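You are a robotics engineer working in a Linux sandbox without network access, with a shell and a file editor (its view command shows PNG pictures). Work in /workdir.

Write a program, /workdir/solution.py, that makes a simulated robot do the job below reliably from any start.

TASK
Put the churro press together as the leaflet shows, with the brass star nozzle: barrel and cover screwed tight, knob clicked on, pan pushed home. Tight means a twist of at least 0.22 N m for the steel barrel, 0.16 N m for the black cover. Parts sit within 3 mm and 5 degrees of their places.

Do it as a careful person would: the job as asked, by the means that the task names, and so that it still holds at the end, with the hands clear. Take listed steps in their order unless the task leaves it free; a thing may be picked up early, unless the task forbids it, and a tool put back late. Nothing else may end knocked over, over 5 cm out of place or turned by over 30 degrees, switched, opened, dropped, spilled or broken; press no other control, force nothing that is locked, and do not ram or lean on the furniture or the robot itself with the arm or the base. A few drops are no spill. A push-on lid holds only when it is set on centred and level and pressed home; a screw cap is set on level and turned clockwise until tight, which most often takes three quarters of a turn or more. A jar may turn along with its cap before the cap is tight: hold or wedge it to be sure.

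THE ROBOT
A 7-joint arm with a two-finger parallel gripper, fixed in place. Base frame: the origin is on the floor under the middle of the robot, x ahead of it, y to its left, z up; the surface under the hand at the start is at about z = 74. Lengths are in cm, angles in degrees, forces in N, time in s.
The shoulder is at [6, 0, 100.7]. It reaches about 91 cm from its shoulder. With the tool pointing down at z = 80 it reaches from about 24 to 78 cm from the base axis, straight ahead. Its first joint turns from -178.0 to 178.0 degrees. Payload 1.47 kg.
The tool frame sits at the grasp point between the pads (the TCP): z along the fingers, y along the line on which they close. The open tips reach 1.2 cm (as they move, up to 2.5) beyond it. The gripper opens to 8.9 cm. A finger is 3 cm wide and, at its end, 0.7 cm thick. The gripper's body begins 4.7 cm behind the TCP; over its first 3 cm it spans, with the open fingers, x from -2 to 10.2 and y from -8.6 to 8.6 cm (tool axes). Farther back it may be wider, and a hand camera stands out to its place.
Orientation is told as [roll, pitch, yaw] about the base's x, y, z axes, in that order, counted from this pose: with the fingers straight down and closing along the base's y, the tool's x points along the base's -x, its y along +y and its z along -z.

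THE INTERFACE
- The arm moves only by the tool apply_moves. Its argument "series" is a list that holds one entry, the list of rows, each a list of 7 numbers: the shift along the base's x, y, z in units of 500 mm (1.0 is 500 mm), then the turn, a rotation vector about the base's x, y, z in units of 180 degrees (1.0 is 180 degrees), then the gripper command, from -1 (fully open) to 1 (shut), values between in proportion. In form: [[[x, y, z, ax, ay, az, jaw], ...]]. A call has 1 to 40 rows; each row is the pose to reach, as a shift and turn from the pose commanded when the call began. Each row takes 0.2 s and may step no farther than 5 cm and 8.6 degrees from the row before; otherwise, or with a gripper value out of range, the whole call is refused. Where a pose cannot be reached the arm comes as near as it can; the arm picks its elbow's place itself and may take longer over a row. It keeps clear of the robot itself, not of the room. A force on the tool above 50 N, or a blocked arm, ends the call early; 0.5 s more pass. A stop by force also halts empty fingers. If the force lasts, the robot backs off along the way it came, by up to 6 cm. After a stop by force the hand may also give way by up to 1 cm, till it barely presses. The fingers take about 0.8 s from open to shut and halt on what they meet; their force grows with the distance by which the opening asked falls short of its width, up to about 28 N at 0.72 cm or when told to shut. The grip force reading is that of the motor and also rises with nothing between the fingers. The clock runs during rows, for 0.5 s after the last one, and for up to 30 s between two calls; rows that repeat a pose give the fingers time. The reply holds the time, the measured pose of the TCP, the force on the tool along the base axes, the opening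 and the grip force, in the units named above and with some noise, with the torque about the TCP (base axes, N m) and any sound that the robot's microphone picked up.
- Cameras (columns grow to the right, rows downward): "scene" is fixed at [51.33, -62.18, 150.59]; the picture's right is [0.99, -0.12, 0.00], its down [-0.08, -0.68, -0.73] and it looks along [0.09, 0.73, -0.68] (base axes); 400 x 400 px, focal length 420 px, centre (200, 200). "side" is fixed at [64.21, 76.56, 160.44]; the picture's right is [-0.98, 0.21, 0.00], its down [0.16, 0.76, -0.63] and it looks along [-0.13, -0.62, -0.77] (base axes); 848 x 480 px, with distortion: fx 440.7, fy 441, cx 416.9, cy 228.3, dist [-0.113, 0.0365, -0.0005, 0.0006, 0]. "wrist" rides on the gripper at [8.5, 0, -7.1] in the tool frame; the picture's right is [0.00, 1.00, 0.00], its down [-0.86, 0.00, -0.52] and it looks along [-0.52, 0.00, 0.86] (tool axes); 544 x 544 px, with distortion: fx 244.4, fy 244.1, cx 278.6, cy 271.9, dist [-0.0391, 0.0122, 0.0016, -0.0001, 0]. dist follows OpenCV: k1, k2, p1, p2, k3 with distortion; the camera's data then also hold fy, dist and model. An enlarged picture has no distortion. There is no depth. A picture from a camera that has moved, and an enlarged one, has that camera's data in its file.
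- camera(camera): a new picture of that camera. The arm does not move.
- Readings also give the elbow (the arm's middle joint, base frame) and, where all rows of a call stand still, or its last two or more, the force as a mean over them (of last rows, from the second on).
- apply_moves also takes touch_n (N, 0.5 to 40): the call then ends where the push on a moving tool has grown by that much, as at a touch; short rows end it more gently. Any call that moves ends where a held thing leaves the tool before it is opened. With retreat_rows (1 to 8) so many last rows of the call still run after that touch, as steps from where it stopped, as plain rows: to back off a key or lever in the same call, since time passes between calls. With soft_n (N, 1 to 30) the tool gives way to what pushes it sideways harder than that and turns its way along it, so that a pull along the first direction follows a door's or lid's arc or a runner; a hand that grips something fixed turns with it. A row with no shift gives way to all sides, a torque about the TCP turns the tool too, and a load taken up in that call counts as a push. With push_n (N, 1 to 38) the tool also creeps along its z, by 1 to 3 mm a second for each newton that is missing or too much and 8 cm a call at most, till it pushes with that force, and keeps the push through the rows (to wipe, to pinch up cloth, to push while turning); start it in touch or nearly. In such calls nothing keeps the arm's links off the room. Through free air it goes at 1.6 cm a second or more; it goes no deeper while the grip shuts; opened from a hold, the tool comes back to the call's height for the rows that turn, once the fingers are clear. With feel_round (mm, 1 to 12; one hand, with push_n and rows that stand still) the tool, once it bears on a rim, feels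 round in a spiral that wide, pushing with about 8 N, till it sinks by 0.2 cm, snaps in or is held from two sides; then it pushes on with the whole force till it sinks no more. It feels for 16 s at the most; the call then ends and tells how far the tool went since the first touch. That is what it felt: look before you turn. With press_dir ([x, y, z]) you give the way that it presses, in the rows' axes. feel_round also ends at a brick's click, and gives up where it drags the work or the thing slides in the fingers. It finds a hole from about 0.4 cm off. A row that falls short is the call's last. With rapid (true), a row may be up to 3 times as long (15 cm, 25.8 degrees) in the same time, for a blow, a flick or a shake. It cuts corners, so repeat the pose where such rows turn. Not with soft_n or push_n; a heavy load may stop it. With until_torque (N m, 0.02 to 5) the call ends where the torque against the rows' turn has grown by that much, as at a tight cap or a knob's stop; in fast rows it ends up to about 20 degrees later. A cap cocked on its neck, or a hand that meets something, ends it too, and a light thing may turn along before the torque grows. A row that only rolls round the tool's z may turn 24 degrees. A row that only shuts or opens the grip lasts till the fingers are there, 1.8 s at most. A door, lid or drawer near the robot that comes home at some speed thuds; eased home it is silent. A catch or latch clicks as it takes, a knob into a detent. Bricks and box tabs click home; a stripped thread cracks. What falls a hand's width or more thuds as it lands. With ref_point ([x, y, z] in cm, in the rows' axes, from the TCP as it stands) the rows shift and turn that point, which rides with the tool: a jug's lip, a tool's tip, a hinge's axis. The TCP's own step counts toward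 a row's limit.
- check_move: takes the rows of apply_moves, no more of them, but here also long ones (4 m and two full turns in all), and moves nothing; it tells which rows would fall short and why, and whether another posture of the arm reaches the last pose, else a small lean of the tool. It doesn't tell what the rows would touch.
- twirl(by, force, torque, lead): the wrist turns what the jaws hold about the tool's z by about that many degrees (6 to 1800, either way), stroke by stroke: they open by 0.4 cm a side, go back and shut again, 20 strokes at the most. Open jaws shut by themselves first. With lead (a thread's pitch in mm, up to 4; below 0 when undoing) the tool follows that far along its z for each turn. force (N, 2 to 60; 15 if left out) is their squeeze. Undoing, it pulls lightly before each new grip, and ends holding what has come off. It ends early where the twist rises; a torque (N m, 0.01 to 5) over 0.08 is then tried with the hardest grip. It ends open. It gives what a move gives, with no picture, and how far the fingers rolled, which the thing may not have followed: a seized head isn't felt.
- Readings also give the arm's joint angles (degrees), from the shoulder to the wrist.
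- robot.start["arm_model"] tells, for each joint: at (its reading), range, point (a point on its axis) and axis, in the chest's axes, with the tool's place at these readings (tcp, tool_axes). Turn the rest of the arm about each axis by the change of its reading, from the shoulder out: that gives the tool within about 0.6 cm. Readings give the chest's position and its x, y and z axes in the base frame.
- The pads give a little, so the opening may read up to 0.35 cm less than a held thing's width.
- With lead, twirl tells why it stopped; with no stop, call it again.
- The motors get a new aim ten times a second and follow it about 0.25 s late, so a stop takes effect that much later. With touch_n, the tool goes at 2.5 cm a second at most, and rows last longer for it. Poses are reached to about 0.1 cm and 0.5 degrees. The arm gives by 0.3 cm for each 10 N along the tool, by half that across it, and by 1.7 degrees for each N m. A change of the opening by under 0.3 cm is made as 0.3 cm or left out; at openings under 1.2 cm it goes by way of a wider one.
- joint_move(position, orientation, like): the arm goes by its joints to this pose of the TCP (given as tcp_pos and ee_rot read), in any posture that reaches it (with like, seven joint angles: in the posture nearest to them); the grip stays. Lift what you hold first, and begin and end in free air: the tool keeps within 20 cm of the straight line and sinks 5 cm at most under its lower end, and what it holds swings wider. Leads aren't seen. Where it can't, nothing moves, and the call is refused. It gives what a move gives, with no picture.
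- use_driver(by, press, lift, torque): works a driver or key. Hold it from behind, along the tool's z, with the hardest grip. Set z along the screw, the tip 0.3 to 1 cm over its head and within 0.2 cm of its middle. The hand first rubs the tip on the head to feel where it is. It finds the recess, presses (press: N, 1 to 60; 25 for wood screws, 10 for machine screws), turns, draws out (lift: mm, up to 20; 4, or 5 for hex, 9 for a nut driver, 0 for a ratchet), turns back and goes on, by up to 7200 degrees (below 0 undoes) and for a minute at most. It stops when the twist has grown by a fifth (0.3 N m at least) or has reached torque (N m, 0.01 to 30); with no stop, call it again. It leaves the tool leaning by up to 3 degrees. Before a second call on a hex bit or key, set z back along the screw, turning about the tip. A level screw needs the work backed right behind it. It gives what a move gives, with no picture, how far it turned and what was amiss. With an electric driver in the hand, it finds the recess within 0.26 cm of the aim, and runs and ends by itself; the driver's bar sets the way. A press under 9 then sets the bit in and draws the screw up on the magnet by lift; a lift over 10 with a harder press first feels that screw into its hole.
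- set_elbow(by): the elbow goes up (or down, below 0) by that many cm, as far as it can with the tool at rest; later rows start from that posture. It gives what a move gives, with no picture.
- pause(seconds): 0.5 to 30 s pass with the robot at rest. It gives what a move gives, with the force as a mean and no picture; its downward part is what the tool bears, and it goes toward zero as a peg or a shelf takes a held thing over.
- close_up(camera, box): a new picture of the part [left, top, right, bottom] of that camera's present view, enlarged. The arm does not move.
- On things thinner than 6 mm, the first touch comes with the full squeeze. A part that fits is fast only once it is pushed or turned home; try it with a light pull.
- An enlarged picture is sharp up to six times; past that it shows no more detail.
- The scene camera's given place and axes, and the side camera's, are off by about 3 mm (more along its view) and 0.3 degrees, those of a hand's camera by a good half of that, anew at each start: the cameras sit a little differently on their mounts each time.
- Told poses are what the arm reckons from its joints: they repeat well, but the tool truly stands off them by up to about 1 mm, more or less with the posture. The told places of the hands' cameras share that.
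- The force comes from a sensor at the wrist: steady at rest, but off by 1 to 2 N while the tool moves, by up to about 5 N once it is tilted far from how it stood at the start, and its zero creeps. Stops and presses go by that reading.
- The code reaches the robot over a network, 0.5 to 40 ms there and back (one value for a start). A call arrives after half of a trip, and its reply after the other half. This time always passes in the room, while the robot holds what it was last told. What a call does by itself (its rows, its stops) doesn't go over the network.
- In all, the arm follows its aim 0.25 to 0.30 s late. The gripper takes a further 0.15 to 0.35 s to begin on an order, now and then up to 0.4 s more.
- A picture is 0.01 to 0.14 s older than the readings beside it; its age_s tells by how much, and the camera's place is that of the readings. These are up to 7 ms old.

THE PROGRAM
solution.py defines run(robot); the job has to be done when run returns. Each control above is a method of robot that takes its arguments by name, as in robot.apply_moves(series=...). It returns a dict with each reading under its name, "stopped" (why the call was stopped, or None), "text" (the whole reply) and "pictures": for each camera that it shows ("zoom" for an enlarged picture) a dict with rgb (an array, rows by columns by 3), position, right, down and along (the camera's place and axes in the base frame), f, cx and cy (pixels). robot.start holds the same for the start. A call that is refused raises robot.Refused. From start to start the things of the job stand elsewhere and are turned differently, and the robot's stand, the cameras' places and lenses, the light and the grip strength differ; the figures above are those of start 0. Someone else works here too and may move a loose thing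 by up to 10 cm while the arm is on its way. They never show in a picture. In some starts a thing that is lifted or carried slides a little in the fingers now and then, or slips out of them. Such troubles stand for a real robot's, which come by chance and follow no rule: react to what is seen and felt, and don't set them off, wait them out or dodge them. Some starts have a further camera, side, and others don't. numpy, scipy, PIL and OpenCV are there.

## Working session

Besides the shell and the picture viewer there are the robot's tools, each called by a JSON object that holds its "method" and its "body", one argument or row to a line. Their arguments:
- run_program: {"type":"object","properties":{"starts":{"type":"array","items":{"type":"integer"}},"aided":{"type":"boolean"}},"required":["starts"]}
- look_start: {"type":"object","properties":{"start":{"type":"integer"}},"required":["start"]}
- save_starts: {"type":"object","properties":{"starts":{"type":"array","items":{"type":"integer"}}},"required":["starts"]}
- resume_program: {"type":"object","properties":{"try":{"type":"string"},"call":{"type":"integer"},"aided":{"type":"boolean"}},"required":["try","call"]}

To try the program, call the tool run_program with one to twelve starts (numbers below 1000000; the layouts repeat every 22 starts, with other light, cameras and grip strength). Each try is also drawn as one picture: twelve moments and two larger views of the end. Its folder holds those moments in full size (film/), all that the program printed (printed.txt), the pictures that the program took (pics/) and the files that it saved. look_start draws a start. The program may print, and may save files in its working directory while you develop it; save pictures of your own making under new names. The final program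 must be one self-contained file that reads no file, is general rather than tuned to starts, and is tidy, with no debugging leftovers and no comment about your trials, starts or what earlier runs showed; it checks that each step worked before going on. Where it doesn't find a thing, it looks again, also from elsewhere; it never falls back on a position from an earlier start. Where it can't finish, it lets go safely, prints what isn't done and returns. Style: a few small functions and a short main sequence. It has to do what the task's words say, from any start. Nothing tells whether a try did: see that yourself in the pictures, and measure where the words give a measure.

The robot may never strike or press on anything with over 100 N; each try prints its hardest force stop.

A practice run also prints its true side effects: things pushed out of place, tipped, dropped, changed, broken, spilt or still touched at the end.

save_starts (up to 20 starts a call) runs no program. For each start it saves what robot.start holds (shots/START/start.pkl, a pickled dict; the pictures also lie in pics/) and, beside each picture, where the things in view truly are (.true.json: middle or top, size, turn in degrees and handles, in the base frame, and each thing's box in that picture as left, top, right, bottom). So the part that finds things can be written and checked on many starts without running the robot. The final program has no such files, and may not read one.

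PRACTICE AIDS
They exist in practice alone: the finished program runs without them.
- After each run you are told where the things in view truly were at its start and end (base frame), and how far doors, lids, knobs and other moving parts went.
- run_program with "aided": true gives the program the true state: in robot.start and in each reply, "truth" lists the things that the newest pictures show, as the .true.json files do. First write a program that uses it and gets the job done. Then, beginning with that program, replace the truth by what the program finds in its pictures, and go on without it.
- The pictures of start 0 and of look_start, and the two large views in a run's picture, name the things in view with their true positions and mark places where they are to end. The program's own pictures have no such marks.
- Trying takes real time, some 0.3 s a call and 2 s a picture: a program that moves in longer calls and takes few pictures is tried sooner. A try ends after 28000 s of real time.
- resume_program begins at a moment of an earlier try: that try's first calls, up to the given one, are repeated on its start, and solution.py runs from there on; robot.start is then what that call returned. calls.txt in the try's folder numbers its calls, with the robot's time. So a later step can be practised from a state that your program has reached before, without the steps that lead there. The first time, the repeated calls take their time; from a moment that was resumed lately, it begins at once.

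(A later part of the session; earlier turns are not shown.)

```bash
cd /workdir && cat src/a_geometry.py src/b_things.py
```

```text
"""Assemble the churro press: nozzle, gasket, barrel, plunger, cover, palm disc, knob, pan.

Every thing is found by fitting its shape to the wrist camera's pictures. Lengths are in cm,
angles in degrees, forces in N; a pose is a 4 x 4 matrix in the robot's base frame.
"""
import copy
import itertools
from dataclasses import dataclass
from functools import cache, cached_property

import cv2
import numpy as np
from numpy.lib.stride_tricks import sliding_window_view
from scipy.ndimage import gaussian_filter1d
from scipy.spatial.transform import Rotation

TABLE = 74.0
X, Y, UP = np.eye(3)
STILL = np.zeros(6)


class Setback(Exception):
    """A step did not work out; looking again and repeating it may help."""


# ---------------------------------------------------------------- geometry

def shift(x=0.0, y=0.0, z=0.0):
    pose = np.eye(4)
    pose[:3, 3] = x, y, z
    return pose


def turn(axis, degrees=1.0):
    pose = np.eye(4)
    pose[:3, :3] = cv2.Rodrigues(np.radians(degrees) * np.asarray(axis, float))[0]
    return pose


def inverse(pose):
    return np.linalg.inv(pose)


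def carry(pose, points):
    return np.asarray(points, float) @ pose[:3, :3].T + pose[:3, 3]


def unit(vectors):
    return vectors / (np.linalg.norm(vectors, axis=-1, keepdims=True) + 1e-12)


def turn_between(start, end):
    """Rotation vector, in degrees, that takes one pose's axes to the other's."""
    return Rotation.from_matrix(end[:3, :3] @ start[:3, :3].T).as_rotvec(degrees=True)


def distance(a, b):
    return np.linalg.norm(a[:3, 3] - b[:3, 3])


def tilt(pose):
    return np.degrees(np.arccos(np.clip(pose[2, 2], -1, 1)))


def heading(vector):
    return np.degrees(np.arctan2(vector[1], vector[0]))


def about(point, motion):
    return shift(*point) @ motion @ shift(*-np.asarray(point))


def best(guesses):
    """The one with the highest score of some (score, pose)."""
    return max(guesses, key=lambda guess: guess[0], default=(0.0, None))


def foremost(guesses, count):
    """The poses of the best few of some (score, pose)."""
    return [pose for _, pose in sorted(guesses, key=lambda guess: -guess[0])[:count]]


def box(x, y, z):
    """A block, as (middle, half sizes, radius of rounding), from its three ranges."""
    low, high = np.sort([x, y, z], axis=1).T
    return [*(low + high) / 2, *(high - low) / 2, 0.0]


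def drum(radius, low, high, core=(0.0, 0.0)):
    return [0.0, 0.0, (low + high) / 2, *core, (high - low) / 2, radius]


def skin(blocks, spacing):
    """Points spread over the surface of some blocks."""
    points = []
    for block in np.array(blocks):
        half = block[3:6] + [block[6], block[6], 0]
        axes = [np.linspace(-h, h, 2 + int(2 * h / spacing)) for h in half]
        grid = np.stack(np.meshgrid(*axes), -1).reshape(-1, 3)
        grid = grid[(np.abs(grid) > half - 1e-6).any(1)]
        core = np.clip(grid[:, :2], -block[3:5], block[3:5])
        out = grid[:, :2] - core
        grid[:, :2] = core + unit(out) * np.minimum(np.hypot(*out.T), block[6])[:, None]
        points.append(grid + block[:3])
    return np.vstack(points)


class Solids:
    """Blocks placed in the room, to keep clear of and to tell what they hide."""

    def __init__(self, placed):
        poses = np.array([pose for pose, blocks in placed for _ in blocks])
        self.blocks = np.vstack([blocks for _, blocks in placed])
        self.axes = poses[:, :3, :3]
        self.middles = poses[:, :3, 3] + np.einsum("bij,bj->bi", self.axes, self.blocks[:, :3])

    def distances(self, points, which=slice(None)):
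        local = np.abs((points[None] - self.middles[which, None]) @ self.axes[which])
        x, y, z = np.moveaxis(local - self.blocks[which, None, 3:6], -1, 0)
        side = np.hypot(np.maximum(x, 0), np.maximum(y, 0)) + np.minimum(np.maximum(x, y), 0)
        side -= self.blocks[which, 6:]
        return np.hypot(np.maximum(side, 0), np.maximum(z, 0)) + np.minimum(np.maximum(side, z), 0)

    def distance(self, points):
        return self.distances(points).min(0)

    def room(self, points, enough=4.0):
        """The least distance to any of some points, as far as it is not more than enough."""
        middle = points.mean(0, keepdims=True)
        near = self.distances(middle)[:, 0] < np.linalg.norm(points - middle, axis=1).max() + enough
        return self.distances(points, near).min(initial=enough)

    def hide(self, points, eye):
        length = np.linalg.norm(eye - points, axis=1)
        way = (eye - points) / length[:, None]
        gone = np.full(len(points), 0.3)
        hidden = np.zeros(len(points), bool)
        for _ in range(30):
            live = np.flatnonzero(~hidden & (gone < length - 2.5))
            if not len(live):
                break
            free = self.distance(points[live] + gone[live, None] * way[live])
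            hidden[live] = free < -0.02
            gone[live] += np.maximum(free, 0.25)
        return hidden


class Shape:
    """An outline (radius, height) swept round an upright axis, or round a core rectangle.

    The blocks are a coarser form of it, the leans are the ways in which it can lie on a level surface.
    Where creases are listed, just those corners of the outline are looked for; grooves show only from close by.
    The clarity is the share of its edges that a good picture shows.
    """

    CELL = 0.02

    def __init__(self, outline, blocks, tone, leans=(0,), core=(0.0, 0.0), creases=(), grooves=(), clarity=0.92):
        self.outline, self.core, self.creases = np.array(outline, float), np.array(core), creases
        self.blocks, self.tone, self.leans, self.clarity = blocks, tone, leans, clarity
        self.round, self.two_faced = not any(core), max(leans) == 90
        self.radius, self.height = self.outline.max(0)
        self.middle = np.array([0, 0, self.height / 2])
        self.span = np.hypot(np.linalg.norm(core) + self.radius, self.height / 2)
        self.spacing = min(self.span / 12, 0.4)
        self.skin = skin(blocks, 0.9)
        self.sides = np.roll(self.outline, -1, axis=0) - self.outline
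        self.corners = [(*self.ring(*self.outline[i], self.spacing), unit(self.sides[i - 1]), unit(self.sides[i]))
                        for i in creases or np.flatnonzero(self.outline[:, 0])]
        self.grooves = [self.ring(*groove, self.spacing / 2) for groove in grooves]
        self.faces = np.vstack([self.ring(*corner + step * side, 3 * self.spacing)[0]
                                for corner, side in zip(self.outline, self.sides)
                                for step in self.steps(side, 3 * self.spacing)])
        self.surface = np.vstack([self.faces, *(corner[0] for corner in self.corners)])
        section = np.zeros((int(self.height / self.CELL) + 6, int(self.radius / self.CELL) + 4), np.uint8)
        cv2.fillPoly(section, [np.int32(self.outline / self.CELL + [0.5, 2.5])], 1)
        self.section = cv2.erode(section, np.ones((3, 3), np.uint8)) > 0

    @staticmethod
    def steps(side, spacing):
        count = 1 + int(np.hypot(*side) / spacing)
        return (np.arange(count)[:, None] + 0.5) / count

    def ring(self, radius, height, spacing):
        """Points and directions along the level ring through a point of the outline."""
        angles = np.linspace(0, 2 * np.pi, 4 * (1 + int(1.57 * radius / spacing)), endpoint=False) + 0.01
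        out = np.c_[np.cos(angles), np.sin(angles)]
        flat, along = [radius * out + np.sign(out) * self.core], [out[:, ::-1] * [-1, 1]]
        for axis, sign in itertools.product((0, 1), (-1, 1)):
            run = np.arange(-self.core[axis], self.core[axis], spacing)
            side = np.c_[run, np.full(len(run), sign * (self.core[1 - axis] + radius))]
            flat.append(side[:, ::1 - 2 * axis])
            along.append(np.tile(np.eye(2)[axis], (len(run), 1)))
        flat, along = np.vstack(flat), np.vstack(along)
        return np.c_[flat, np.full(len(flat), height)], np.c_[along, np.zeros(len(flat))]

    def rims(self, eye):
        """Points and directions round the outline's corners; a blunt corner shows only against what lies behind it."""
        for points, along, before, after in self.corners:
            if before @ after > 0.56 and not self.creases:
                out = along[:, [1, 0, 2]] * [1, -1, 0]
                first, second = (((dz * out - dr * UP) * (eye - points)).sum(1) > 0 for dr, dz in (before, after))
                points, along = points[first != second], along[first != second]
            yield points, along

    def flanks(self, eye):
        """Points and directions along the lines where a round surface turns away from the eye."""
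        for (r, z), (dr, dz) in zip(self.outline, self.sides):
            cosine = (r + dr * (eye[2] - z) / dz) / (np.hypot(*eye[:2]) + 1e-9) if dz > 0 else 2
            if self.round and abs(cosine) < 1:
                steps = self.steps((dr, dz), self.spacing)
                for angle in np.arctan2(eye[1], eye[0]) + np.arccos(cosine) * np.array([-1, 1]):
                    out = np.array([np.cos(angle), np.sin(angle), 0])
                    along = dr * out + dz * UP
                    yield r * out + z * UP + steps * along, np.tile(unit(along), (len(steps), 1))

    def shows(self, points, eye):
        """Which points of the surface the shape itself does not hide from the eye."""
        rays = points[:, None] + np.linspace(0.35, (2 * self.span) ** 0.5, 56)[:, None] ** 2 * unit(eye - points)[:, None]
        radii = np.hypot(*(np.maximum(np.abs(rays[..., i]) - self.core[i], 0) for i in (0, 1)))
        rows = np.clip(np.int32(rays[..., 2] / self.CELL + 2.5), 0, self.section.shape[0] - 1)
        columns = np.minimum(np.int32(radii / self.CELL + 0.5), self.section.shape[1] - 1)
        return ~self.section[rows, columns].any(1)

    def edges(self, eye, close):
        """The edges that an eye, given in the shape's own frame, can see."""
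        points, along = (np.vstack(part) for part in zip(*self.rims(eye), *self.flanks(eye), *(self.grooves if close else ())))
        seen = self.shows(points, eye)
        return points[seen], along[seen]

    def lowest(self, pose):
        radii, heights = self.outline.T
        x, y, z = pose[2, :3]
        return pose[2, 3] + (heights * z - radii * np.hypot(x, y)).min() - self.core @ np.abs([x, y])

    def resting(self, x, y, level, lean=0.0, yaw=0.0):
        """The pose with the middle over (x, y) and the lowest point on the given level."""
        pose = turn(UP, yaw) @ turn(Y, lean) @ shift(*-self.middle)
        return shift(x, y, level - self.lowest(pose)) @ pose
# ---------------------------------------------------------------- the things

# Tones: middle and spread of log(red / green), log(blue / green), log(brightness), all against the table's.
BRASS = (0.4, -1.2, -0.4), (0.3, 0.5, 2.0)
WOOD = (0.4, -0.58, -0.1), (0.13, 0.2, 0.7)
ORANGE = (0.85, -0.56, -0.4), (0.45, 0.32, 1.1)
RED = (1.1, -0.15, -0.5), (0.55, 0.25, 1.0)
BLACK = (0.13, -0.08, -1.3), (0.25, 0.25, 0.7)
GREY = (0.15, -0.12, 0.0), (0.12, 0.13, 1.2)
PAPER = (0.21, -0.2, 0.0), (0.09, 0.1, 0.7)
BARE = (0.0, 0.0, 0.0), (0.12, 0.1, 0.6)

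SHAPES = {
    "nozzle": Shape([(0, 0), (0.85, 0), (1.25, 2.24), (2.145, 2.22), (2.147, 3.18), (1.252, 3.2), (0, 1.2)],
                    [drum(1.1, 0, 2.2), drum(2.15, 2.2, 3.2)], BRASS, (0, 59, 180), clarity=0.85),
    "gasket": Shape([(2.205, 0.01), (2.597, 0.02), (2.595, 0.98), (2.202, 1.0)], [drum(2.6, 0, 1)], ORANGE, (0, 90)),
    "barrel": Shape([(2.7, 0), (2.97, 0.03), (2.95, 2.55), (2.5, 2.56), (2.5, 9.47), (2.15, 9.5), (2.15, 2.2), (2.7, 2.2)],
                    [drum(3.0, 0, 2.6), drum(2.5, 2.6, 9.5)], GREY, (0, 94, 180), clarity=0.8),
    "plunger": Shape([(0, 0), (1.8, 0), (2.1, 0.3), (2.1, 1.6), (0.7, 1.6), (0.7, 10.37), (0.4, 10.45), (0.4, 13.0), (0, 13.1)],
                     [drum(2.1, 0, 1.6), drum(0.7, 1.6, 10.4), drum(0.4, 10.4, 13.1)], GREY, (0, 98.5)),
    "cover": Shape([(2.55, 0), (2.89, 0.06), (2.89, 1.67), (0.76, 1.7), (0.76, 1.1), (2.55, 1.1)],
                   [drum(2.9, 0, 1.7)], BLACK, (0, 90, 180)),
    "disc": Shape([(0.45, 0), (2.7, 0.07), (2.7, 1.36), (0.45, 1.4)], [drum(2.7, 0, 1.4)], WOOD, (0, 90)),
    "knob": Shape([(0, 1.2), (0.42, 1.2), (0.42, 0), (1.093, 0.07), (1.093, 1.65), (0.72, 2.09), (0, 2.2)],
                  [drum(1.1, 0, 2.2)], RED, (0, 90, 180), grooves=[(1.093, 1.18)]),
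    "pan": Shape([(0, 0), (0.61, 0.05), (0.71, 1.75), (0.6, 1.78), (0.37, 0.16), (0, 0.15)],
                 [drum(0.7, 0, 1.8, (4.56, 2.0))], GREY, (0, 180), (4.56, 1.95), clarity=0.72),
    "nozzle block": Shape([(0, 0), (0.1, 0.02), (0.1, 2.58), (0, 2.6)], [drum(0.1, 0, 3.7, (6.9, 2.7))], WOOD, (0,), (6.9, 2.7)),
}

# The stand's frame: on the table under the boss, with x the way in which the pan goes in.
PLATE_TOP, PLATE_MIDDLE, BOSS_TOP = 0.6, -4.1, 7.39
PLATE = Shape([(0, 0), (0.1, 0.02), (0.1, 0.55), (0, PLATE_TOP)], [drum(0.1, 0, PLATE_TOP, (8.9, 6.9))], RED, (0,), (8.9, 6.9))
BOSS = Shape([(1.32, 0), (2.6, 0.05), (2.58, 1.08), (1.32, 1.1)], [drum(2.65, 0, 1.1)], GREY)
BORE = Shape([(1.327, 0), (2.0, 0), (1.327, 0.001)], [drum(1.6, 0, 0.001)], GREY, creases=(2,))
MOUTH = Shape([(2.15, 0), (2.4, 0), (2.15, 0.001)], [drum(2.3, 0, 0.001)], GREY, creases=(2,))
PIN = Shape([(0, 0.5), (0.7, 0.5), (0.7, 0.9), (0.6, 1.0), (0.4, 1.0), (0.4, 3.6), (0.275, 3.7), (0, 3.7)],
            [drum(0.7, 0.5, 1.0), drum(0.4, 1.0, 3.7)], GREY, creases=(2, 3, 5, 6))
STAND = [box((-3.3, 3.3), (-5, 5), (5.4, 6.2)), drum(2.65, 6.2, BOSS_TOP), box((3.2, 3.7), (-2.9, 2.9), (0, 2.2)),
         *[box((-1.8, 1.8), (3.8 * side, 5 * side), (0, 5.4)) for side in (-1, 1)],
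         *[box((-3, 3), (2.83 * side, 3.3 * side), (0, 1.2)) for side in (-1, 1)]]

LEAFLET_WIDTH, LEAFLET_LEAN = 42, 28
LEAFLET = [box((0, 10), (-22, 22), (0, 31))]
FURNITURE = [(shift(z=TABLE), [box((-200, 200), (-200, 200), (-50, 0))])]


@dataclass(frozen=True)
class Part:
    width: float  # between the pads
    grips: tuple  # points by which it may be taken
    mate: tuple  # what it is lined up with: name, shape and height over that thing's foot
    entry: float  # height of its foot over the table where it meets the press
    seat: float  # the same once it is set on
    home: float  # the same once it is pressed or screwed down
    twist: float = 0.0  # N m with which it is screwed down
    leans: range = range(-170, 181, 10)  # of the tool against the part's axis
    rolls: tuple = (0,)  # by which the tool may be askew to it
    tumbles: tuple = ()  # leans in which it is let go just over the table when it has to be turned over


PARTS = {
    "nozzle": Part(4.3, ((0, 0, 2.8), (0, 0, 2.4)), ("stand", BORE, BOSS_TOP), BOSS_TOP, 5.19, 5.19, tumbles=(80,)),
    "gasket": Part(0.97, ((0, 2.1, 0.75), (0, -2.1, 0.75)), ("nozzle", SHAPES["nozzle"], 0), 8.4, 8.05, BOSS_TOP,
                   leans=(0,), rolls=(0, -8, 8)),
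    "barrel": Part(5.0, ((0, 0, 7.3), (0, 0, 6.3)), ("gasket", SHAPES["gasket"], 0), 8.4, 6.9, 6.35, twist=0.3),
    "plunger": Part(1.4, ((0, 0, 9.4), (0, 0, 5.0)), ("barrel", MOUTH, 9.5), 15.85, 8.4, 8.4),
    "cover": Part(5.8, ((0, 0, 1.1), (0, 0, 0.6)), ("barrel", MOUTH, 9.5), 21.5, 15.35, 14.75, twist=0.22),
    "disc": Part(5.4, ((0, 0, 0.85),), ("plunger", PIN, 9.4), 21.5, 18.9, 18.9),
    "knob": Part(2.2, ((0, 0, 0.85),), ("plunger", PIN, 9.4), 21.5, 20.45, 20.35, tumbles=(0, 95)),
    "pan": Part(5.4, tuple((x, 0, z) for z in (1.1, 0.6) for x in (-3.2, 3.2, 0)), (), *[PLATE_TOP] * 3,
                rolls=(0, -8, 8), tumbles=(70,)),
}
PAN_HOME, PAN_RUN = -2.0, 7.2
THREAD_PITCH = 0.2
```

```bash
cd /workdir && cat src/c_arm.py src/e_scene.py
```

```text
# ---------------------------------------------------------------- the arm

FULL_GAP = 8.88
PAD = 1.55
FINGERS_DOWN = turn(Y, 180)
CAMERA = np.array([8.5, 0.0, -7.1])
CAMERA_LEAN = 31.3


def tip_reach(gap):
    """How far the finger tips stand beyond the TCP at an opening."""
    return np.sqrt(5.5 ** 2 - (gap / 2 - 0.9) ** 2) - 2.97


def finger_blocks(gap):
    tip, blocks = tip_reach(gap), []
    elbow = np.interp(gap, [0, 5.3, FULL_GAP], [5.3, 7.5, 8.7])
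    for side in (-1, 1):
        blocks += [box((-PAD, PAD), (side * gap / 2, side * (gap / 2 + 0.7)), (tip - 4.1, tip)),
                   box((-0.9, 0.9), (side * (gap / 2 + 0.7), side * (gap / 2 + 1.4)), (tip - 5.5, tip - 0.9)),
                   box((-0.9, 0.9), (side * (gap / 2 + 1.4), side * (gap / 2 + 3.0)), (-7.0, tip - 4.4)),
                   box((-0.8, 0.8), (side * (gap / 2 + 3.0), side * elbow), (-8.5, tip - 5.9))]
    return blocks


PALM = [box((-2.3, 2.3), (-5.2, 5.2), (-8.0, -4.7)), box((-3.7, 3.7), (-5.2, 5.2), (-18.0, -8.0)),
        box((-5.7, -3.2), (-1.8, 1.8), (-12.2, -8.2))]
CAMERA_BODY = [box((8.0, 11.3), (-1.3, 1.3), (-10.4, -6.8)), box((3.7, 8.0), (-0.5, 0.5), (-13.0, -9.0))]
HAND_SKIN = np.vstack([skin(PALM + CAMERA_BODY, 1.1), (0, 0, -4.7)])


@cache
def finger_skin(gap):
    return skin(finger_blocks(gap), 0.8)


def tool_axes(yaw, lean=0.0):
    """Fingers down, the camera out along the yaw, and the finger tips swung that way by the lean."""
    return turn(UP, yaw + 180) @ turn(Y, lean) @ FINGERS_DOWN


class Kinematics:
    """Postures of the arm with the elbow up, and the room that its links take."""

    def __init__(self, start):
        model, chest = start["arm_model"], np.array(start["chest position"])
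        self.zero = np.array(model["at"])
        self.limits = (np.array(model["range"]) + [4, -4]).T
        self.points, self.axes = np.array(model["point"]) + chest, unit(np.array(model["axis"]))
        self.tool = shift(*(model["tcp"] + chest))
        self.tool[:3, :3] = Rotation.from_matrix(np.transpose(model["tool_axes"])).as_matrix()
        self.shoulder, _, _, elbow, _, wrist, _ = self.points
        self.length = np.linalg.norm(elbow - self.shoulder) + np.linalg.norm(wrist - elbow)
        x, y, self.wrist_back = carry(inverse(self.tool), wrist)
        self.wrist_aside = np.hypot(x, y)

    def forward(self, joints):
        rotation, origin, points, axes = np.eye(3), np.zeros(3), [], []
        for angle, point, axis in zip(np.radians(joints - self.zero), self.points, self.axes):
            points.append(rotation @ point + origin)
            axes.append(rotation @ axis)
            rotation = rotation @ cv2.Rodrigues(angle * axis)[0]
            origin = points[-1] - rotation @ point
        moved = shift(*origin)
        moved[:3, :3] = rotation
        return moved @ self.tool, np.array(points), np.array(axes)

    def slack(self, pose):
        """How much reach is left at a pose of the tool, or at each of many."""
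        x, y, z = np.einsum("...ij,...i->j...", pose[..., :3, :3], self.shoulder - pose[..., :3, 3])
        return self.length - np.hypot(np.hypot(x, y) - self.wrist_aside, z - self.wrist_back)

    def solve(self, pose, joints=None):
        if self.slack(pose) < 0.25:
            return None
        if joints is None:
            bearing = heading(carry(pose, self.wrist_back * UP) - self.shoulder)
            camera_side = heading(np.cross(pose[:3, 1], -UP))
            joints = np.array([bearing, 30, 0, 95, 0, 55, (bearing - camera_side + 180) % 360 - 180])
        for _ in range(30):
            at, points, axes = self.forward(joints)
            error = np.r_[pose[:3, 3] - at[:3, 3], 20 * np.radians(turn_between(at, pose))]
            if np.linalg.norm(error) < 0.03:
                return joints
            jacobian = np.vstack([np.cross(axes, at[:3, 3] - points).T, 20 * axes.T]) * [1, 1, 0.3, 1, 1, 1, 1]
            step = jacobian.T @ np.linalg.solve(jacobian @ jacobian.T + 0.3 * np.eye(6), error)
            step = np.degrees(step) * [1, 1, 0.3, 1, 1, 1, 1]
            joints = np.clip(joints + step / max(1, np.abs(step).max() / 25), *self.limits)
        return None

    def links(self, joints):
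        """The tool's pose, and balls that cover the wrist and the forearm."""
        pose, points, axes = self.forward(joints)
        wrist, ahead, aside = points[5], axes[4], axes[5]
        offsets = [(0, 0), (0, -4), (-6, -5), (-12, -3), (-18, 0), (-25, 0)]
        balls = [wrist + a * ahead + b * aside for a, b in offsets]
        return pose, np.vstack([balls, points[3], carry(pose, [[0, 0, -20], [0, 0, -25]])])


class Arm:
    """The robot's controls, in terms of poses."""

    def __init__(self, robot):
        self.robot, self.reading = robot, robot.start
        self.kinematics = Kinematics(robot.start)
        self.jaw, self.clicked = -1.0, False
        picture = robot.start["pictures"]["wrist"]
        self.lens = View.of(picture, np.eye(4))
        self.picture_size = len(picture["rgb"])
        self.first_pose, self.distortion = self.pose, picture["dist"][:2]

    @property
    def pose(self):
        pose = shift(*self.reading["tcp_pos"])
        pose[:3, :3] = Rotation.from_euler("xyz", self.reading["ee_rot"], degrees=True).as_matrix()
        return pose @ FINGERS_DOWN

    @property
    def gap(self):
        return self.reading["finger_gap"]

    @property
    def joints(self):
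        return np.array(self.reading["joint angles"])

    def wrist_pixels(self, points):
        """Where points fall in the wrist camera's plain, distorted picture."""
        flat = self.lens.project(carry(self.first_pose @ inverse(self.pose), points)) - self.lens.centre
        square = np.minimum(np.square(flat / self.lens.focal).sum(1, keepdims=True), 2)
        return self.lens.centre + flat * (1 + self.distortion[0] * square + self.distortion[1] * square ** 2)

    def ask(self, control, **arguments):
        try:
            return getattr(self.robot, control)(**arguments)
        except self.robot.Refused as refusal:
            raise Setback(f"{control} was refused: {refusal}") from None

    def call(self, control, **arguments):
        self.reading = self.ask(control, **arguments)
        self.clicked |= any(sound in self.reading["text"] for sound in ("snap", "click"))
        return self.reading

    def rows(self, steps, **options):
        """Run rows of (shift, turn); tells whether the call ran to its end."""
        rows = [[*(np.array(s[:3]) / 50).tolist(), *(np.array(s[3:]) / 180).tolist(), self.jaw] for s in steps]
        return not self.call("apply_moves", series=[rows], **options)["stopped"]

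    def slide(self, goal, pace=2.0, **options):
        """Go straight to a pose, by so many cm a row; tells whether nothing stopped the arm."""
        way = np.r_[goal[:3, 3] - self.pose[:3, 3], turn_between(self.pose, goal)]
        count = int(min(38, 1 + max(np.linalg.norm(way[:3]) / pace, np.linalg.norm(way[3:]) / 6)))
        return self.rows([way * min(1, i / count) for i in range(1, count + 2)], **options)

    def swing(self, joints, least=1):
        """Go to a posture by the joints, through free air, in stages short enough to be foreseen."""
        stages = least + int((np.abs(joints - self.joints) / [70, 30, 40, 30, 40, 40, 120]).max())
        for stage in np.linspace(self.joints, joints, stages + 1)[1:]:
            pose = self.kinematics.forward(stage)[0] @ inverse(FINGERS_DOWN)
            angles = Rotation.from_matrix(pose[:3, :3]).as_euler("xyz", degrees=True)
            try:
                self.call("joint_move", position=pose[:3, 3].tolist(), orientation=angles.tolist(), like=stage.tolist())
            except Setback:
                if least > 1:
                    raise
                self.swing(stage, 3)
            if self.reading["stopped"]:
                raise Setback(f"the arm was stopped on its way: {self.reading['stopped']}")

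    def follow(self, postures):
        """Go through some postures, and let the arm come to rest."""
        for joints in postures:
            self.swing(joints)
        self.call("pause", seconds=1.0)

    def grip(self, gap):
        self.jaw = float(np.clip(1 - 2 * gap / FULL_GAP, -1, 1))
        self.rows([STILL] * 3)

    def push_down(self, force, rows, **options):
        self.rows([STILL] * rows, push_n=force, press_dir=[0, 0, -1], **options)
# ---------------------------------------------------------------- what is where

OVERVIEWS = [(50, 32), (72, 7), (50, -18)]
MORE_OVERVIEWS = [(68, -25), (68, 38), (42, 5), (58, 10), (42, -30), (42, 45)]
FAINT, FAIR = 0.18, 0.28  # scores of a match
ROUGH, SURE, EXACT = 0.62, 0.78, 0.86  # agreements of a fit
SLIDE = 4.5  # how far a part may slide in the fingers


class Scene:
    """The things as last seen, and the looking that keeps them up to date."""

    def __init__(self, arm):
        self.arm = arm
        self.mount_error, self.white, self.view = np.eye(4), None, None
        self.table = self.stand = self.leaflet = None
        self.loose, self.fitted = {}, {}
        self.held = self.in_hand = self.plan = None
        self.handled, self.shunned = set(), []

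    def placed(self, but=()):
        """Every known thing that is not in the hand, as (pose, blocks)."""
        things = {**self.loose, **self.fitted}
        placed = [(pose, SHAPES[name].blocks) for name, pose in things.items() if name not in but]
        if self.stand is not None:
            pieces = {"stand": (self.stand, STAND), "plate": (self.stand @ shift(PLATE_MIDDLE), PLATE.blocks)}
            placed += [piece for name, piece in pieces.items() if name not in but]
        if self.leaflet is not None:
            placed.append((self.leaflet, LEAFLET))
        return placed

    def hand(self):
        return [(self.arm.pose, PALM + finger_blocks(self.arm.gap))]

    def screens(self, name):
        """What may hide a thing from the camera."""
        held = [(self.arm.pose @ self.in_hand, SHAPES[self.held].blocks)] if self.held not in (None, name) else []
        return self.hand() + held + self.placed((name,))

    def level_at(self, point):
        if self.stand is not None:
            x, y, _ = carry(inverse(self.stand), point)
            if abs(x - PLATE_MIDDLE) < 9 and abs(y) < 7:
                return TABLE + PLATE_TOP
        return TABLE

    def laid_flat(self, name, pose):
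        """The nearest pose in which a thing lies flat on the table or the plate, and how far that is."""
        shape, middle = SHAPES[name], carry(pose, SHAPES[name].middle)
        lean = min(shape.leans, key=lambda lean: abs(lean - tilt(pose)))
        flat = turn(unit(np.cross(UP, pose[:3, 2])), lean - tilt(pose)) @ shift(*-middle) @ pose
        flat = shift(*middle[:2], self.level_at(middle) - shape.lowest(flat)) @ flat
        return flat, np.linalg.norm(carry(flat - pose, shape.skin), axis=1).max()

    def inside_table(self, point):
        return cv2.pointPolygonTest(self.table, (float(point[0]), float(point[1])), True)

    def picture(self):
        picture = self.arm.ask("camera", camera="wrist")["pictures"]["wrist"]
        view = View.of(picture, self.mount_error, self.white)
        if self.white is None:
            self.white = view.white = table_colour(view)
        return view

    def close_up(self, name, points, margin):
        """An enlarged picture of a thing, that holds some points."""
        pixels = self.arm.wrist_pixels(np.vstack([points + margin * way for way in (X, -X, Y, -Y)]))
        size = self.arm.picture_size
        half = np.clip(np.ptp(pixels, axis=0).max() / 2, size / 12, size / 2)
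        middle = np.clip((pixels.min(0) + pixels.max(0)) / 2, half, size - half)
        picture = self.arm.ask("close_up", camera="wrist", box=[int(value) for value in (*middle - half, *middle + half)])
        self.view = View.of(picture["pictures"]["zoom"], self.mount_error, self.white).behind(self.screens(name))
        return self.view

    def measure(self, name, shape, pose, doubt, reach=1.0, axes=np.eye(3)):
        """Fit a shape that is within the reach of a pose to a close-up; gives (agreement, pose)."""
        view = self.close_up(name, carry(pose, shape.skin), reach)
        coarse = view.reduced(carry(pose, shape.middle), 40 / shape.span ** 0.5)
        matched = match(coarse, shape, pose, reach)[1]
        guesses = refine([coarse], shape, matched, doubt, 0.3, axes)[1], matched, pose
        return best(refine([view], shape, guess, doubt, 0.1, axes) for guess in guesses)

    def measure_slid(self):
        """Fit the held part, which may have slid down between the pads and swung there; gives (agreement, pose)."""
        shape, tool = SHAPES[self.held], self.arm.pose
        pose, down = tool @ self.in_hand, unit(tool[2, 1] * tool[:3, 1] - UP)
        view = self.close_up(self.held, np.vstack([carry(pose, shape.skin) + slide * down for slide in (0, SLIDE)]), 0.5)
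        coarse = view.reduced(carry(pose, shape.middle), 40 / shape.span ** 0.5)
        pads = carry(tool, (tip_reach(self.arm.gap) - 0.7) * UP)
        guesses = [shift(*slide * down) @ about(pads, turn(tool[:3, 1], swing)) @ pose
                   for slide in np.arange(0, SLIDE, 0.4) for swing in range(-20, 21, 4)]
        guesses = foremost([match(coarse, shape, guess, 0.3) for guess in guesses], 5)
        guesses = [refine([coarse], shape, guess, IN_HAND, 0.4, tool[:3, :3])[1] for guess in guesses]
        return best(refine([view], shape, guess, IN_HAND, 0.1, tool[:3, :3]) for guess in guesses)

    def inspect(self, name, pose):
        """Tell from a close-up how a thing lies flat near a pose; gives (score, pose)."""
        shape, middle = SHAPES[name], carry(pose, SHAPES[name].middle)
        view = self.close_up(name, carry(pose, shape.skin), 2.5)
        coarse = view.reduced(middle, 30 / shape.span ** 0.5)
        agreement, pose = refine([view], shape, detect(coarse, shape, middle, self.level_at)[1], LEVEL, 0.2)
        return agreement * shape.clarity * match(coarse, shape, pose, 0.2)[0] * self.has_room(name, pose), pose

    def has_room(self, name, pose):
        """Whether a thing could lie flat in a pose, being neither in nor on top of another thing."""
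        points = carry(pose, SHAPES[name].skin)
        points[:, 2] = SHAPES[name].lowest(pose) + 0.9
        return np.mean(Solids(FURNITURE + self.placed((name,))).distance(points) < -0.05) < 0.3

    def search(self, view, name, anywhere=False):
        """Guesses, as (score, pose), of where a thing lies in an overview: apart from the known things, or anywhere."""
        shape, others = SHAPES[name], view.hand + self.placed((name,))
        allowed = table_mask(view) & ~view.covered(view.hand if anywhere else others)
        guesses = [detect(view.behind(others), shape, spot, self.level_at) for spot in likely_spots(view, shape, allowed, 4)]
        guesses = [(score * (1 if self.has_room(name, pose) else 0.5 * anywhere), pose) for score, pose in guesses]
        return sorted((guess for guess in guesses if guess[0]), key=lambda guess: -guess[0])[:2]

    def take_stock(self, views, names):
        """Find things in some overviews; the surest claims its place first."""
        guesses = {name: self.best_guess(views, name) for name in names}
        while guesses:
            name = max(guesses, key=lambda key: guesses[key][0])
            score, pose = guesses.pop(name)
            if score < FAIR:
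                return
            self.loose[name] = pose
            taken = Solids([(pose, SHAPES[name].blocks)])
            for other, (_, guess) in guesses.items():
                if guess is not None and taken.distance(carry(guess, SHAPES[other].skin)).min() < 0:
                    guesses[other] = self.best_guess(views, other)

    def best_guess(self, views, name):
        guesses = [pose for view in views for _, pose in self.search(view, name)]
        return best((self.support(views, name, pose) or 0.0, pose) for pose in guesses)

    def support(self, views, name, pose):
        """How well the overviews that show a pose bear it out; None if none shows it."""
        views = [view.behind(view.hand + self.placed((name,))) for view in views]
        scores = [match(view, SHAPES[name], pose, 0.6)[0] for view in views if view.outline(SHAPES[name], pose)[3] > 0.6]
        return np.mean(scores) if scores else None

    def refresh(self, view):
        """Look for the things that are missing, or that an overview does not show where they were."""
        doubted = {name: pose for name, pose in self.loose.items() if (self.support([view], name, pose) or 1) < FAINT}
        self.loose = {name: pose for name, pose in self.loose.items() if name not in doubted}
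        self.take_stock([view], [name for name in SHAPES if name not in (*self.loose, *self.fitted)])
        self.loose |= {name: pose for name, pose in doubted.items() if name not in self.loose and self.has_room(name, pose)}

    def overview(self):
        view = self.picture().behind(self.hand())
        view.hand = self.hand()
        return view

    def find_fixtures(self, views):
        """Find the stand, the table and the leaflet in some overviews; tells whether the stand was there."""
        found = []
        for view in views:
            for spot in likely_spots(view, PLATE, table_mask(view), 2):
                score, plate = detect(view, PLATE, spot, lambda _: TABLE)
                for yaw in (0, 180):
                    stand = shift(*plate[:2, 3], TABLE) @ turn(UP, heading(plate[:, 0]) + yaw) @ shift(-PLATE_MIDDLE)
                    found.append((score * match(view, BOSS, stand @ shift(z=BOSS_TOP - BOSS.height), 0.8)[0], stand))
        if best(found)[0] < FAIR ** 2:
            return False
        self.stand = best(found)[1]
        self.table = cv2.convexHull(np.float32(np.vstack([view.on_level(table_corners(view), TABLE)[:, :2] for view in views])))
        score, foot = best(leaflet_foot(view) for view in views)
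        self.leaflet = foot @ turn(Y, LEAFLET_LEAN) if score > 0.15 else None
        return True
```

```bash
cd /workdir && cat src/d_vision.py
```

```text
# ---------------------------------------------------------------- pictures

# How far a pose may be off: shifts and turns.
LEVEL = (0.5, 0.5, 0.001, 0.01, 0.01, 10)
ASKEW = (0.5, 0.5, 0.2, 3, 3, 10)
FREE = (0.5, 0.5, 0.5, 0.01, 0.01, 0.01)
IN_HAND = (0.3, 0.1, 0.3, 2, 4, 1)
ANYHOW = (1, 1, 1, 15, 15, 15)
NEARLY = (0.2, 0.2, 0.2, 3, 3, 3)


class View:
    """A picture without distortion, with the camera's true place and the solids that may hide a thing in it."""

    def __init__(self, image, camera, focal, centre, white, screens=None):
        self.image, self.camera, self.focal, self.centre, self.white = image, camera, focal, centre, white
        self.eye, self.size, self.tones = camera[:3, 3], np.array(image.shape[1::-1]), {}
        self.screens = screens

    @classmethod
    def of(cls, picture, mount_error, white=None):
        image, focal = picture["rgb"].astype(np.float32), picture["f"]
        centre = np.array([picture["cx"], picture["cy"]]) - 0.5
        if picture.get("dist") is not None:
            lens = np.array([[focal, 0, centre[0]], [0, picture["fy"], centre[1]], [0, 0, 1]])
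            plain = np.array([[focal, 0, centre[0]], [0, focal, centre[1]], [0, 0, 1]])
            image = cv2.undistort(image, lens, np.array(picture["dist"]), None, plain)
        camera = shift(*picture["position"])
        camera[:3, :3] = Rotation.from_matrix(np.c_[picture["right"], picture["down"], picture["along"]]).as_matrix()
        return cls(image, camera @ mount_error, focal, centre, white)

    def project(self, points):
        local = (points - self.eye) @ self.camera[:3, :3]
        return self.centre + self.focal * local[..., :2] / np.maximum(local[..., 2:], 0.1)

    def on_level(self, pixels, level):
        flat = (np.asarray(pixels) - self.centre) / self.focal
        rays = flat @ self.camera[:3, :2].T + self.camera[:3, 2]
        return self.eye + rays * (level - self.eye[2]) / np.minimum(rays[..., 2:], -0.01)

    def scale_at(self, point):
        """Pixels to the cm."""
        return self.focal / max((point - self.eye) @ self.camera[:3, 2], 1.0)

    def sees(self, points):
        pixels = self.project(points)
        inside = ((pixels > 2) & (pixels < self.size - 3)).all(-1)
        return inside & ~self.screens.hide(points, self.eye) if self.screens else inside

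    def behind(self, placed):
        view = copy.copy(self)
        view.screens = Solids(placed) if placed else None
        return view

    def reduced(self, point, scale):
        """The picture at no more than about so many pixels to the cm at a point; its grain keeps the sharpest edges."""
        factor = scale / self.scale_at(point)
        if factor > 0.8:
            return self
        weighted = self.grain * np.abs(self.grain) ** 3
        image, grain = (cv2.resize(layers, None, fx=factor, fy=factor, interpolation=cv2.INTER_AREA)
                        for layers in (self.image, np.dstack([weighted.real, weighted.imag, np.abs(self.grain) ** 3])))
        view = View(image, self.camera, self.focal * factor, (self.centre + 0.5) * factor - 0.5, self.white, self.screens)
        view.grain = (grain[..., 0] + 1j * grain[..., 1]) / (grain[..., 2] + 1e-9)
        return view

    @cached_property
    def colours(self):
        red, green, blue = np.moveaxis(np.log(cv2.GaussianBlur(self.image, (0, 0), 0.7) + 4), -1, 0)
        return np.stack([red - green, blue - green, (red + green + blue) / 3], -1)

    def likeness(self, tone):
        if tone not in self.tones:
            self.tones[tone] = np.exp(-0.5 * np.square(np.square((self.colours - self.white - tone[0]) / tone[1])).sum(-1))
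        return self.tones[tone]

    def covered(self, placed):
        """Mask of the pixels that some placed blocks fill."""
        mask = np.zeros(self.size[::-1], np.uint8)
        for pose, blocks in placed:
            for block in blocks:
                points = carry(pose, skin([block], 0.4 * max(block[3:])))
                points = points[(points - self.eye) @ self.camera[:3, 2] > 1]
                if len(points) > 2:
                    cv2.fillConvexPoly(mask, cv2.convexHull(np.int32(self.project(points))), 1)
        return cv2.dilate(mask, np.ones((5, 5), np.uint8)) > 0

    @cached_property
    def grain(self):
        """Edges as complex numbers: the angle is twice that of the gradient, the size nears 1 where it is clear."""
        logs = np.log(cv2.GaussianBlur(self.image, (0, 0), 0.7) + 15)
        slopes = (cv2.Sobel(logs, -1, 1, 0) + 1j * cv2.Sobel(logs, -1, 0, 1)) / 8
        return (slopes ** 2).mean(-1) / ((np.abs(slopes) ** 2).mean(-1) + 0.03 ** 2)

    def outline(self, shape, pose):
        """A shape's edge points in view, their pixels, the normals there, and the share that is in view."""
        points, along = shape.edges(carry(inverse(pose), self.eye), self.scale_at(pose[:3, 3]) > 36)
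        seen = self.sees(carry(pose, points))
        pixels, onward = (self.project(carry(pose, (points + step * along)[seen])) for step in (0, 0.01))
        return points[seen], pixels, unit(onward - pixels)[:, ::-1] * [1, -1], seen.sum() / max(len(seen), 1)

    def nearest_edges(self, pixels, normals, reach):
        """How far along its normal the best edge lies from each pixel, and how clear it is."""
        steps = np.arange(-reach - 2, reach + 2.1, 0.5)
        lines = pixels[:, None] + steps[:, None] * normals[:, None]
        sideways = normals[:, None, ::-1] * [1, -1]
        profiles = np.mean([cv2.remap(self.image, np.float32(lines + s * sideways), None, cv2.INTER_LINEAR,
                                      borderMode=cv2.BORDER_REPLICATE) for s in (-2, -1, 0, 1, 2)], 0)
        slopes = np.linalg.norm(gaussian_filter1d(profiles, 2, axis=1, order=1), axis=2)
        before, here, after = slopes[:, 3:-5], slopes[:, 4:-4], slopes[:, 5:-3]
        merit = np.sqrt(here) * np.exp(-(steps[4:-4] / reach) ** 2) * (here > before) * (here >= after)
        peak = np.arange(len(pixels)), merit.argmax(1)
        between = (after - before)[peak] / (np.abs(2 * here - before - after)[peak] + 1e-6)
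        contrast = (merit[peak] > 0) * here[peak] / (0.006 * (profiles.mean((1, 2)) + 40))
        return steps[4:-4][peak[1]] + 0.25 * np.clip(between, -1, 1), contrast ** 2 / (1 + contrast ** 2)


def sum_over(field, pixels, weights, reach):
    """Weighted mean of a field at some pixels, for every shift of them within the reach."""
    windows = sliding_window_view(np.pad(field, reach), (2 * reach + 1,) * 2)
    columns, rows = np.int32(pixels + 0.5).T
    return np.real(np.tensordot(weights, windows[rows, columns], 1)) / len(pixels)


def score_map(view, shape, pose, reach):
    """How well edges and colour agree with a pose, for every shift of its picture by up to so many pixels."""
    _, pixels, normals, share = view.outline(shape, pose)
    faces = carry(pose, shape.faces[shape.shows(shape.faces, carry(inverse(pose), view.eye))])
    faces = view.project(faces[view.sees(faces)])
    if share < 0.3 or len(faces) < 3 or len(pixels) < 10:
        return np.zeros((2 * reach + 1,) * 2)
    edges = sum_over(view.grain, pixels, (normals @ [1, -1j]) ** 2, reach)
    return edges * (0.3 + 0.7 * sum_over(view.likeness(shape.tone), faces, np.ones(len(faces)), reach)) * min(1, share + 0.3)


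def match(view, shape, pose, reach):
    """Shift a pose, by up to the reach, to where edges and colour agree best; gives (score, pose).

    The shift is level, unless the camera looks almost level itself.
    """
    middle = carry(pose, shape.middle)
    reach = int(reach * view.scale_at(middle))
    scores = score_map(view, shape, pose, reach)
    peak = (np.array(np.unravel_index(scores.argmax(), scores.shape))[::-1] - reach) * scores.any()
    if unit(view.eye - middle)[2] < 0.4:
        return scores.max(), shift(*view.camera[:3, :2] @ peak / view.scale_at(middle)) @ pose
    return scores.max(), shift(*view.on_level(view.project(middle) + peak, middle[2]) - middle) @ pose


def match_in_space(views, shape, pose, reach):
    """Shift a pose any way, by up to the reach, to where several views agree best; gives (score, pose)."""
    middle, scores = carry(pose, shape.middle), 0.0
    steps = np.linspace(-reach, reach, 3 + 2 * int(reach * views[0].scale_at(middle)))
    shifts = np.stack(np.meshgrid(steps, steps, steps), -1).reshape(-1, 3)
    for view in views:
        columns, rows = np.int32(np.round(view.project(middle + shifts) - view.project(middle))).T
        pixels = np.abs([columns, rows]).max()
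        scores += score_map(view, shape, pose, pixels)[rows + pixels, columns + pixels] / len(views)
    scores *= shape.lowest(pose) + shifts[:, 2] > TABLE - 0.3 - 0.1 * shape.span
    return scores.max(), shift(*shifts[scores.argmax()]) @ pose


def refine(views, shape, pose, doubt, reach=0.25, axes=np.eye(3)):
    """Fit a pose to the edges in some views; doubt bounds its shift and turn along the axes. Gives (agreement, pose)."""
    middle, first = carry(pose, shape.middle), pose
    scale, change = views[0].scale_at(middle), np.zeros(6)

    def changed(by):
        return shift(*axes @ by[:3]) @ about(middle, turn(axes @ by[3:])) @ first

    def misses(by):
        moved = changed(by)
        found = np.vstack([view.project(carry(moved, points)) for view, (points, *_) in outlines])
        return ((found - pixels) * normals).sum(1) - offsets

    for width in np.geomspace(max(reach * scale, 3), 2.5, 5):
        outlines = [(view, outline) for view in views if len((outline := view.outline(shape, pose))[0]) >= 15]
        if not outlines:
            return 0.0, pose
        pixels, normals = (np.vstack([outline[i] for _, outline in outlines]) for i in (1, 2))
        offsets, clear = np.hstack([view.nearest_edges(*outline[1:3], round(width)) for view, outline in outlines])
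        slopes = np.array([misses(change + step) - misses(change) for step in 0.01 * np.eye(6)]).T / 0.01
        for narrowing in (0.6, 0.4, 0.3, 0.3):
            miss = misses(change)
            weights = clear / (1 + (miss / (narrowing * width)) ** 2) ** 2 * 30 / len(miss) / (0.3 * width) ** 2
            normal = slopes.T * weights @ slopes + np.diag(1 / np.square(doubt))
            change = change - np.linalg.solve(normal, slopes.T @ (weights * miss) + change / np.square(doubt))
        pose = changed(change)
    return np.mean(clear * (np.abs(misses(change)) < max(1.2, 0.03 * scale))) / shape.clarity, pose


def likely_spots(view, shape, allowed, count):
    """Places where a shape's colour and edges gather."""
    size = 0.6 * shape.span * view.scale_at(view.on_level(view.centre, TABLE))
    tone = view.likeness(shape.tone) * allowed
    evidence = cv2.GaussianBlur(np.float32(tone), (0, 0), size / 2)
    evidence *= cv2.GaussianBlur(np.float32(np.abs(view.grain) * tone), (0, 0), size / 2)
    floor = max(0.002, 0.05 * evidence.max())
    for _ in range(count):
        _, peak, _, spot = cv2.minMaxLoc(evidence)
        if peak < floor:
            return
        cv2.circle(evidence, spot, int(2 * size), 0, -1)
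        yield view.on_level(spot, TABLE + min(shape.height / 2, 2.5))


def ways_to_lie(shape):
    for lean in shape.leans:
        period = 360 if lean % 180 else 1 if shape.round else 180
        for yaw in range(0, period, 15 if shape.span > 4 else 30):
            yield lean, yaw


def detect(view, shape, spot, level_at):
    """The best way in which a thing can lie flat near a spot; gives (score, pose)."""
    found, plain = [], view.behind(None)
    guesses = [match(plain, shape, shape.resting(*spot[:2], level_at(spot), *way), 1 + 0.6 * shape.span)
               for way in ways_to_lie(shape)]
    for pose in foremost(guesses, 4):
        middle = carry(pose, shape.middle)
        settled = view.on_level(view.project(middle), middle[2] + level_at(middle) - shape.lowest(pose))
        pose = match(view, shape, shift(*settled - middle) @ pose, 1.0)[1]
        pose = refine([view], shape, pose, LEVEL, 0.6)[1]
        found.append((match(view, shape, pose, 0.15)[0] * (1 if tilt(pose) < 5 else 0.9), pose))
    return best(found)


def all_ways(shape):
    """Turns of a shape about its middle, spread evenly over all that differ."""
    step = 15 if shape.round else 18
    for lean, spin in itertools.product(range(0, 91 if shape.two_faced else 181, step), range(0, 1 if shape.round else 180, step)):
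        for yaw in np.linspace(0, 360, 1 + int(360 / step * np.sin(np.radians(lean))), endpoint=False):
            yield turn(UP, yaw) @ turn(Y, lean) @ turn(UP, spin) @ shift(*-shape.middle)


def unlike(shape, poses, count):
    """The first so many of some poses that are turned clearly apart."""
    kept = []
    for pose in poses:
        if all(pose[:, 2] @ other[:, 2] < 0.93 or not shape.round and abs(pose[:, 0] @ other[:, 0]) < 0.93 for other in kept):
            kept.append(pose)
            if len(kept) == count:
                break
    return kept


def weigh(views, coarse, shape, pose):
    """Fit a pose to each view by itself; gives the weight of the evidence, the score and the mean pose."""
    fits = [refine([view], shape, pose, NEARLY, 0.15) for view in views]
    scores = shape.clarity * np.array([agreement * match(view, shape, fit, 0.1)[0] for view, (agreement, fit) in zip(coarse, fits)])
    counts = np.array([len(view.outline(shape, pose)[0]) for view in views]) + 1
    weights = np.square(scores) + 1e-9
    moves = [np.r_[carry(fit - pose, shape.middle), turn_between(pose, fit)] for _, fit in fits]
    move = np.average(moves, 0, weights)
    pose = shift(*move[:3]) @ about(carry(pose, shape.middle), turn(move[3:])) @ pose
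    scores *= np.exp(-min(shape.lowest(pose) - TABLE + 0.3, 0) ** 2 / 0.5)
    return scores @ counts ** 0.4, np.average(scores, weights=counts), pose


def recognise(views, shape, spot):
    """How a thing lies near a spot, any way up and at any height, from views from several sides; gives (score, pose)."""
    rough = [view.reduced(spot, 16 / shape.span).behind(None) for view in views]
    coarse = [view.reduced(spot, 30 / shape.span ** 0.5) for view in views]
    guesses, found = [match_in_space(rough, shape, shift(*spot) @ way, 2 + 0.3 * shape.span) for way in all_ways(shape)], []
    for pose in unlike(shape, foremost(guesses, None), 20):
        pose = refine(views, shape, pose, ANYHOW, 0.12 * shape.span)[1]
        pose = match_in_space(coarse, shape, pose, 0.2 * shape.span)[1]
        found.append(weigh(views, coarse, shape, refine(coarse, shape, pose, ANYHOW, 0.06 * shape.span)[1]))
    nearby = [best(found)[2] @ about(shape.middle, turn((x, y, 0), 2.5)) for x in range(-2, 3) for y in range(-2, 3)]
    for pose in foremost([match_in_space(coarse, shape, pose, 0.7) for pose in nearby], 4):
        found.append(weigh(views, coarse, shape, pose))
    return best(found)[1:]


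def table_colour(view):
    """The colour of the table in an overview: that of its bluer pixels."""
    colours = view.colours[:view.size[1] // 2].reshape(-1, 3)
    blueness = colours[:, 1] - colours[:, 0]
    return np.median(colours[blueness > np.percentile(blueness, 95) - 0.15], axis=0)


def table_corners(view):
    """The pixels at the corners of the stretch of table that an overview shows."""
    bare = cv2.morphologyEx(np.uint8(view.likeness(BARE) > 0.5), cv2.MORPH_OPEN, np.ones((7, 7), np.uint8))
    patches = cv2.findContours(bare, cv2.RETR_EXTERNAL, cv2.CHAIN_APPROX_SIMPLE)[0]
    return cv2.convexHull(max(patches, key=cv2.contourArea))[:, 0] if patches else np.int32([view.centre])


def table_mask(view):
    return cv2.fillConvexPoly(np.zeros(view.size[::-1], np.uint8), table_corners(view), 1) > 0


def leaflet_foot(view):
    """The long straight border between table and paper; gives (score, pose of its middle)."""
    ahead, across = np.meshgrid(np.arange(65, 110, 0.25), np.arange(-60, 60, 0.5), indexing="ij")
    grid, found = np.stack([ahead, across, np.full_like(ahead, TABLE)], -1), []
    for yaw in range(-30, 31):
        turned = about((85, 0, 0), turn(UP, yaw))
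        pixels = np.float32(view.project(carry(turned, grid)))
        bare, paper = (cv2.blur(cv2.remap(np.float32(view.likeness(tone)), pixels, None, cv2.INTER_LINEAR), (1, 4))
                       for tone in (BARE, PAPER))
        border = cv2.blur(np.roll(bare, 2, axis=0) * np.roll(paper, -2, axis=0), (2 * LEAFLET_WIDTH, 1))
        found.append((border.max(), turned @ shift(*grid[np.unravel_index(border.argmax(), border.shape)])))
    return best(found)
```

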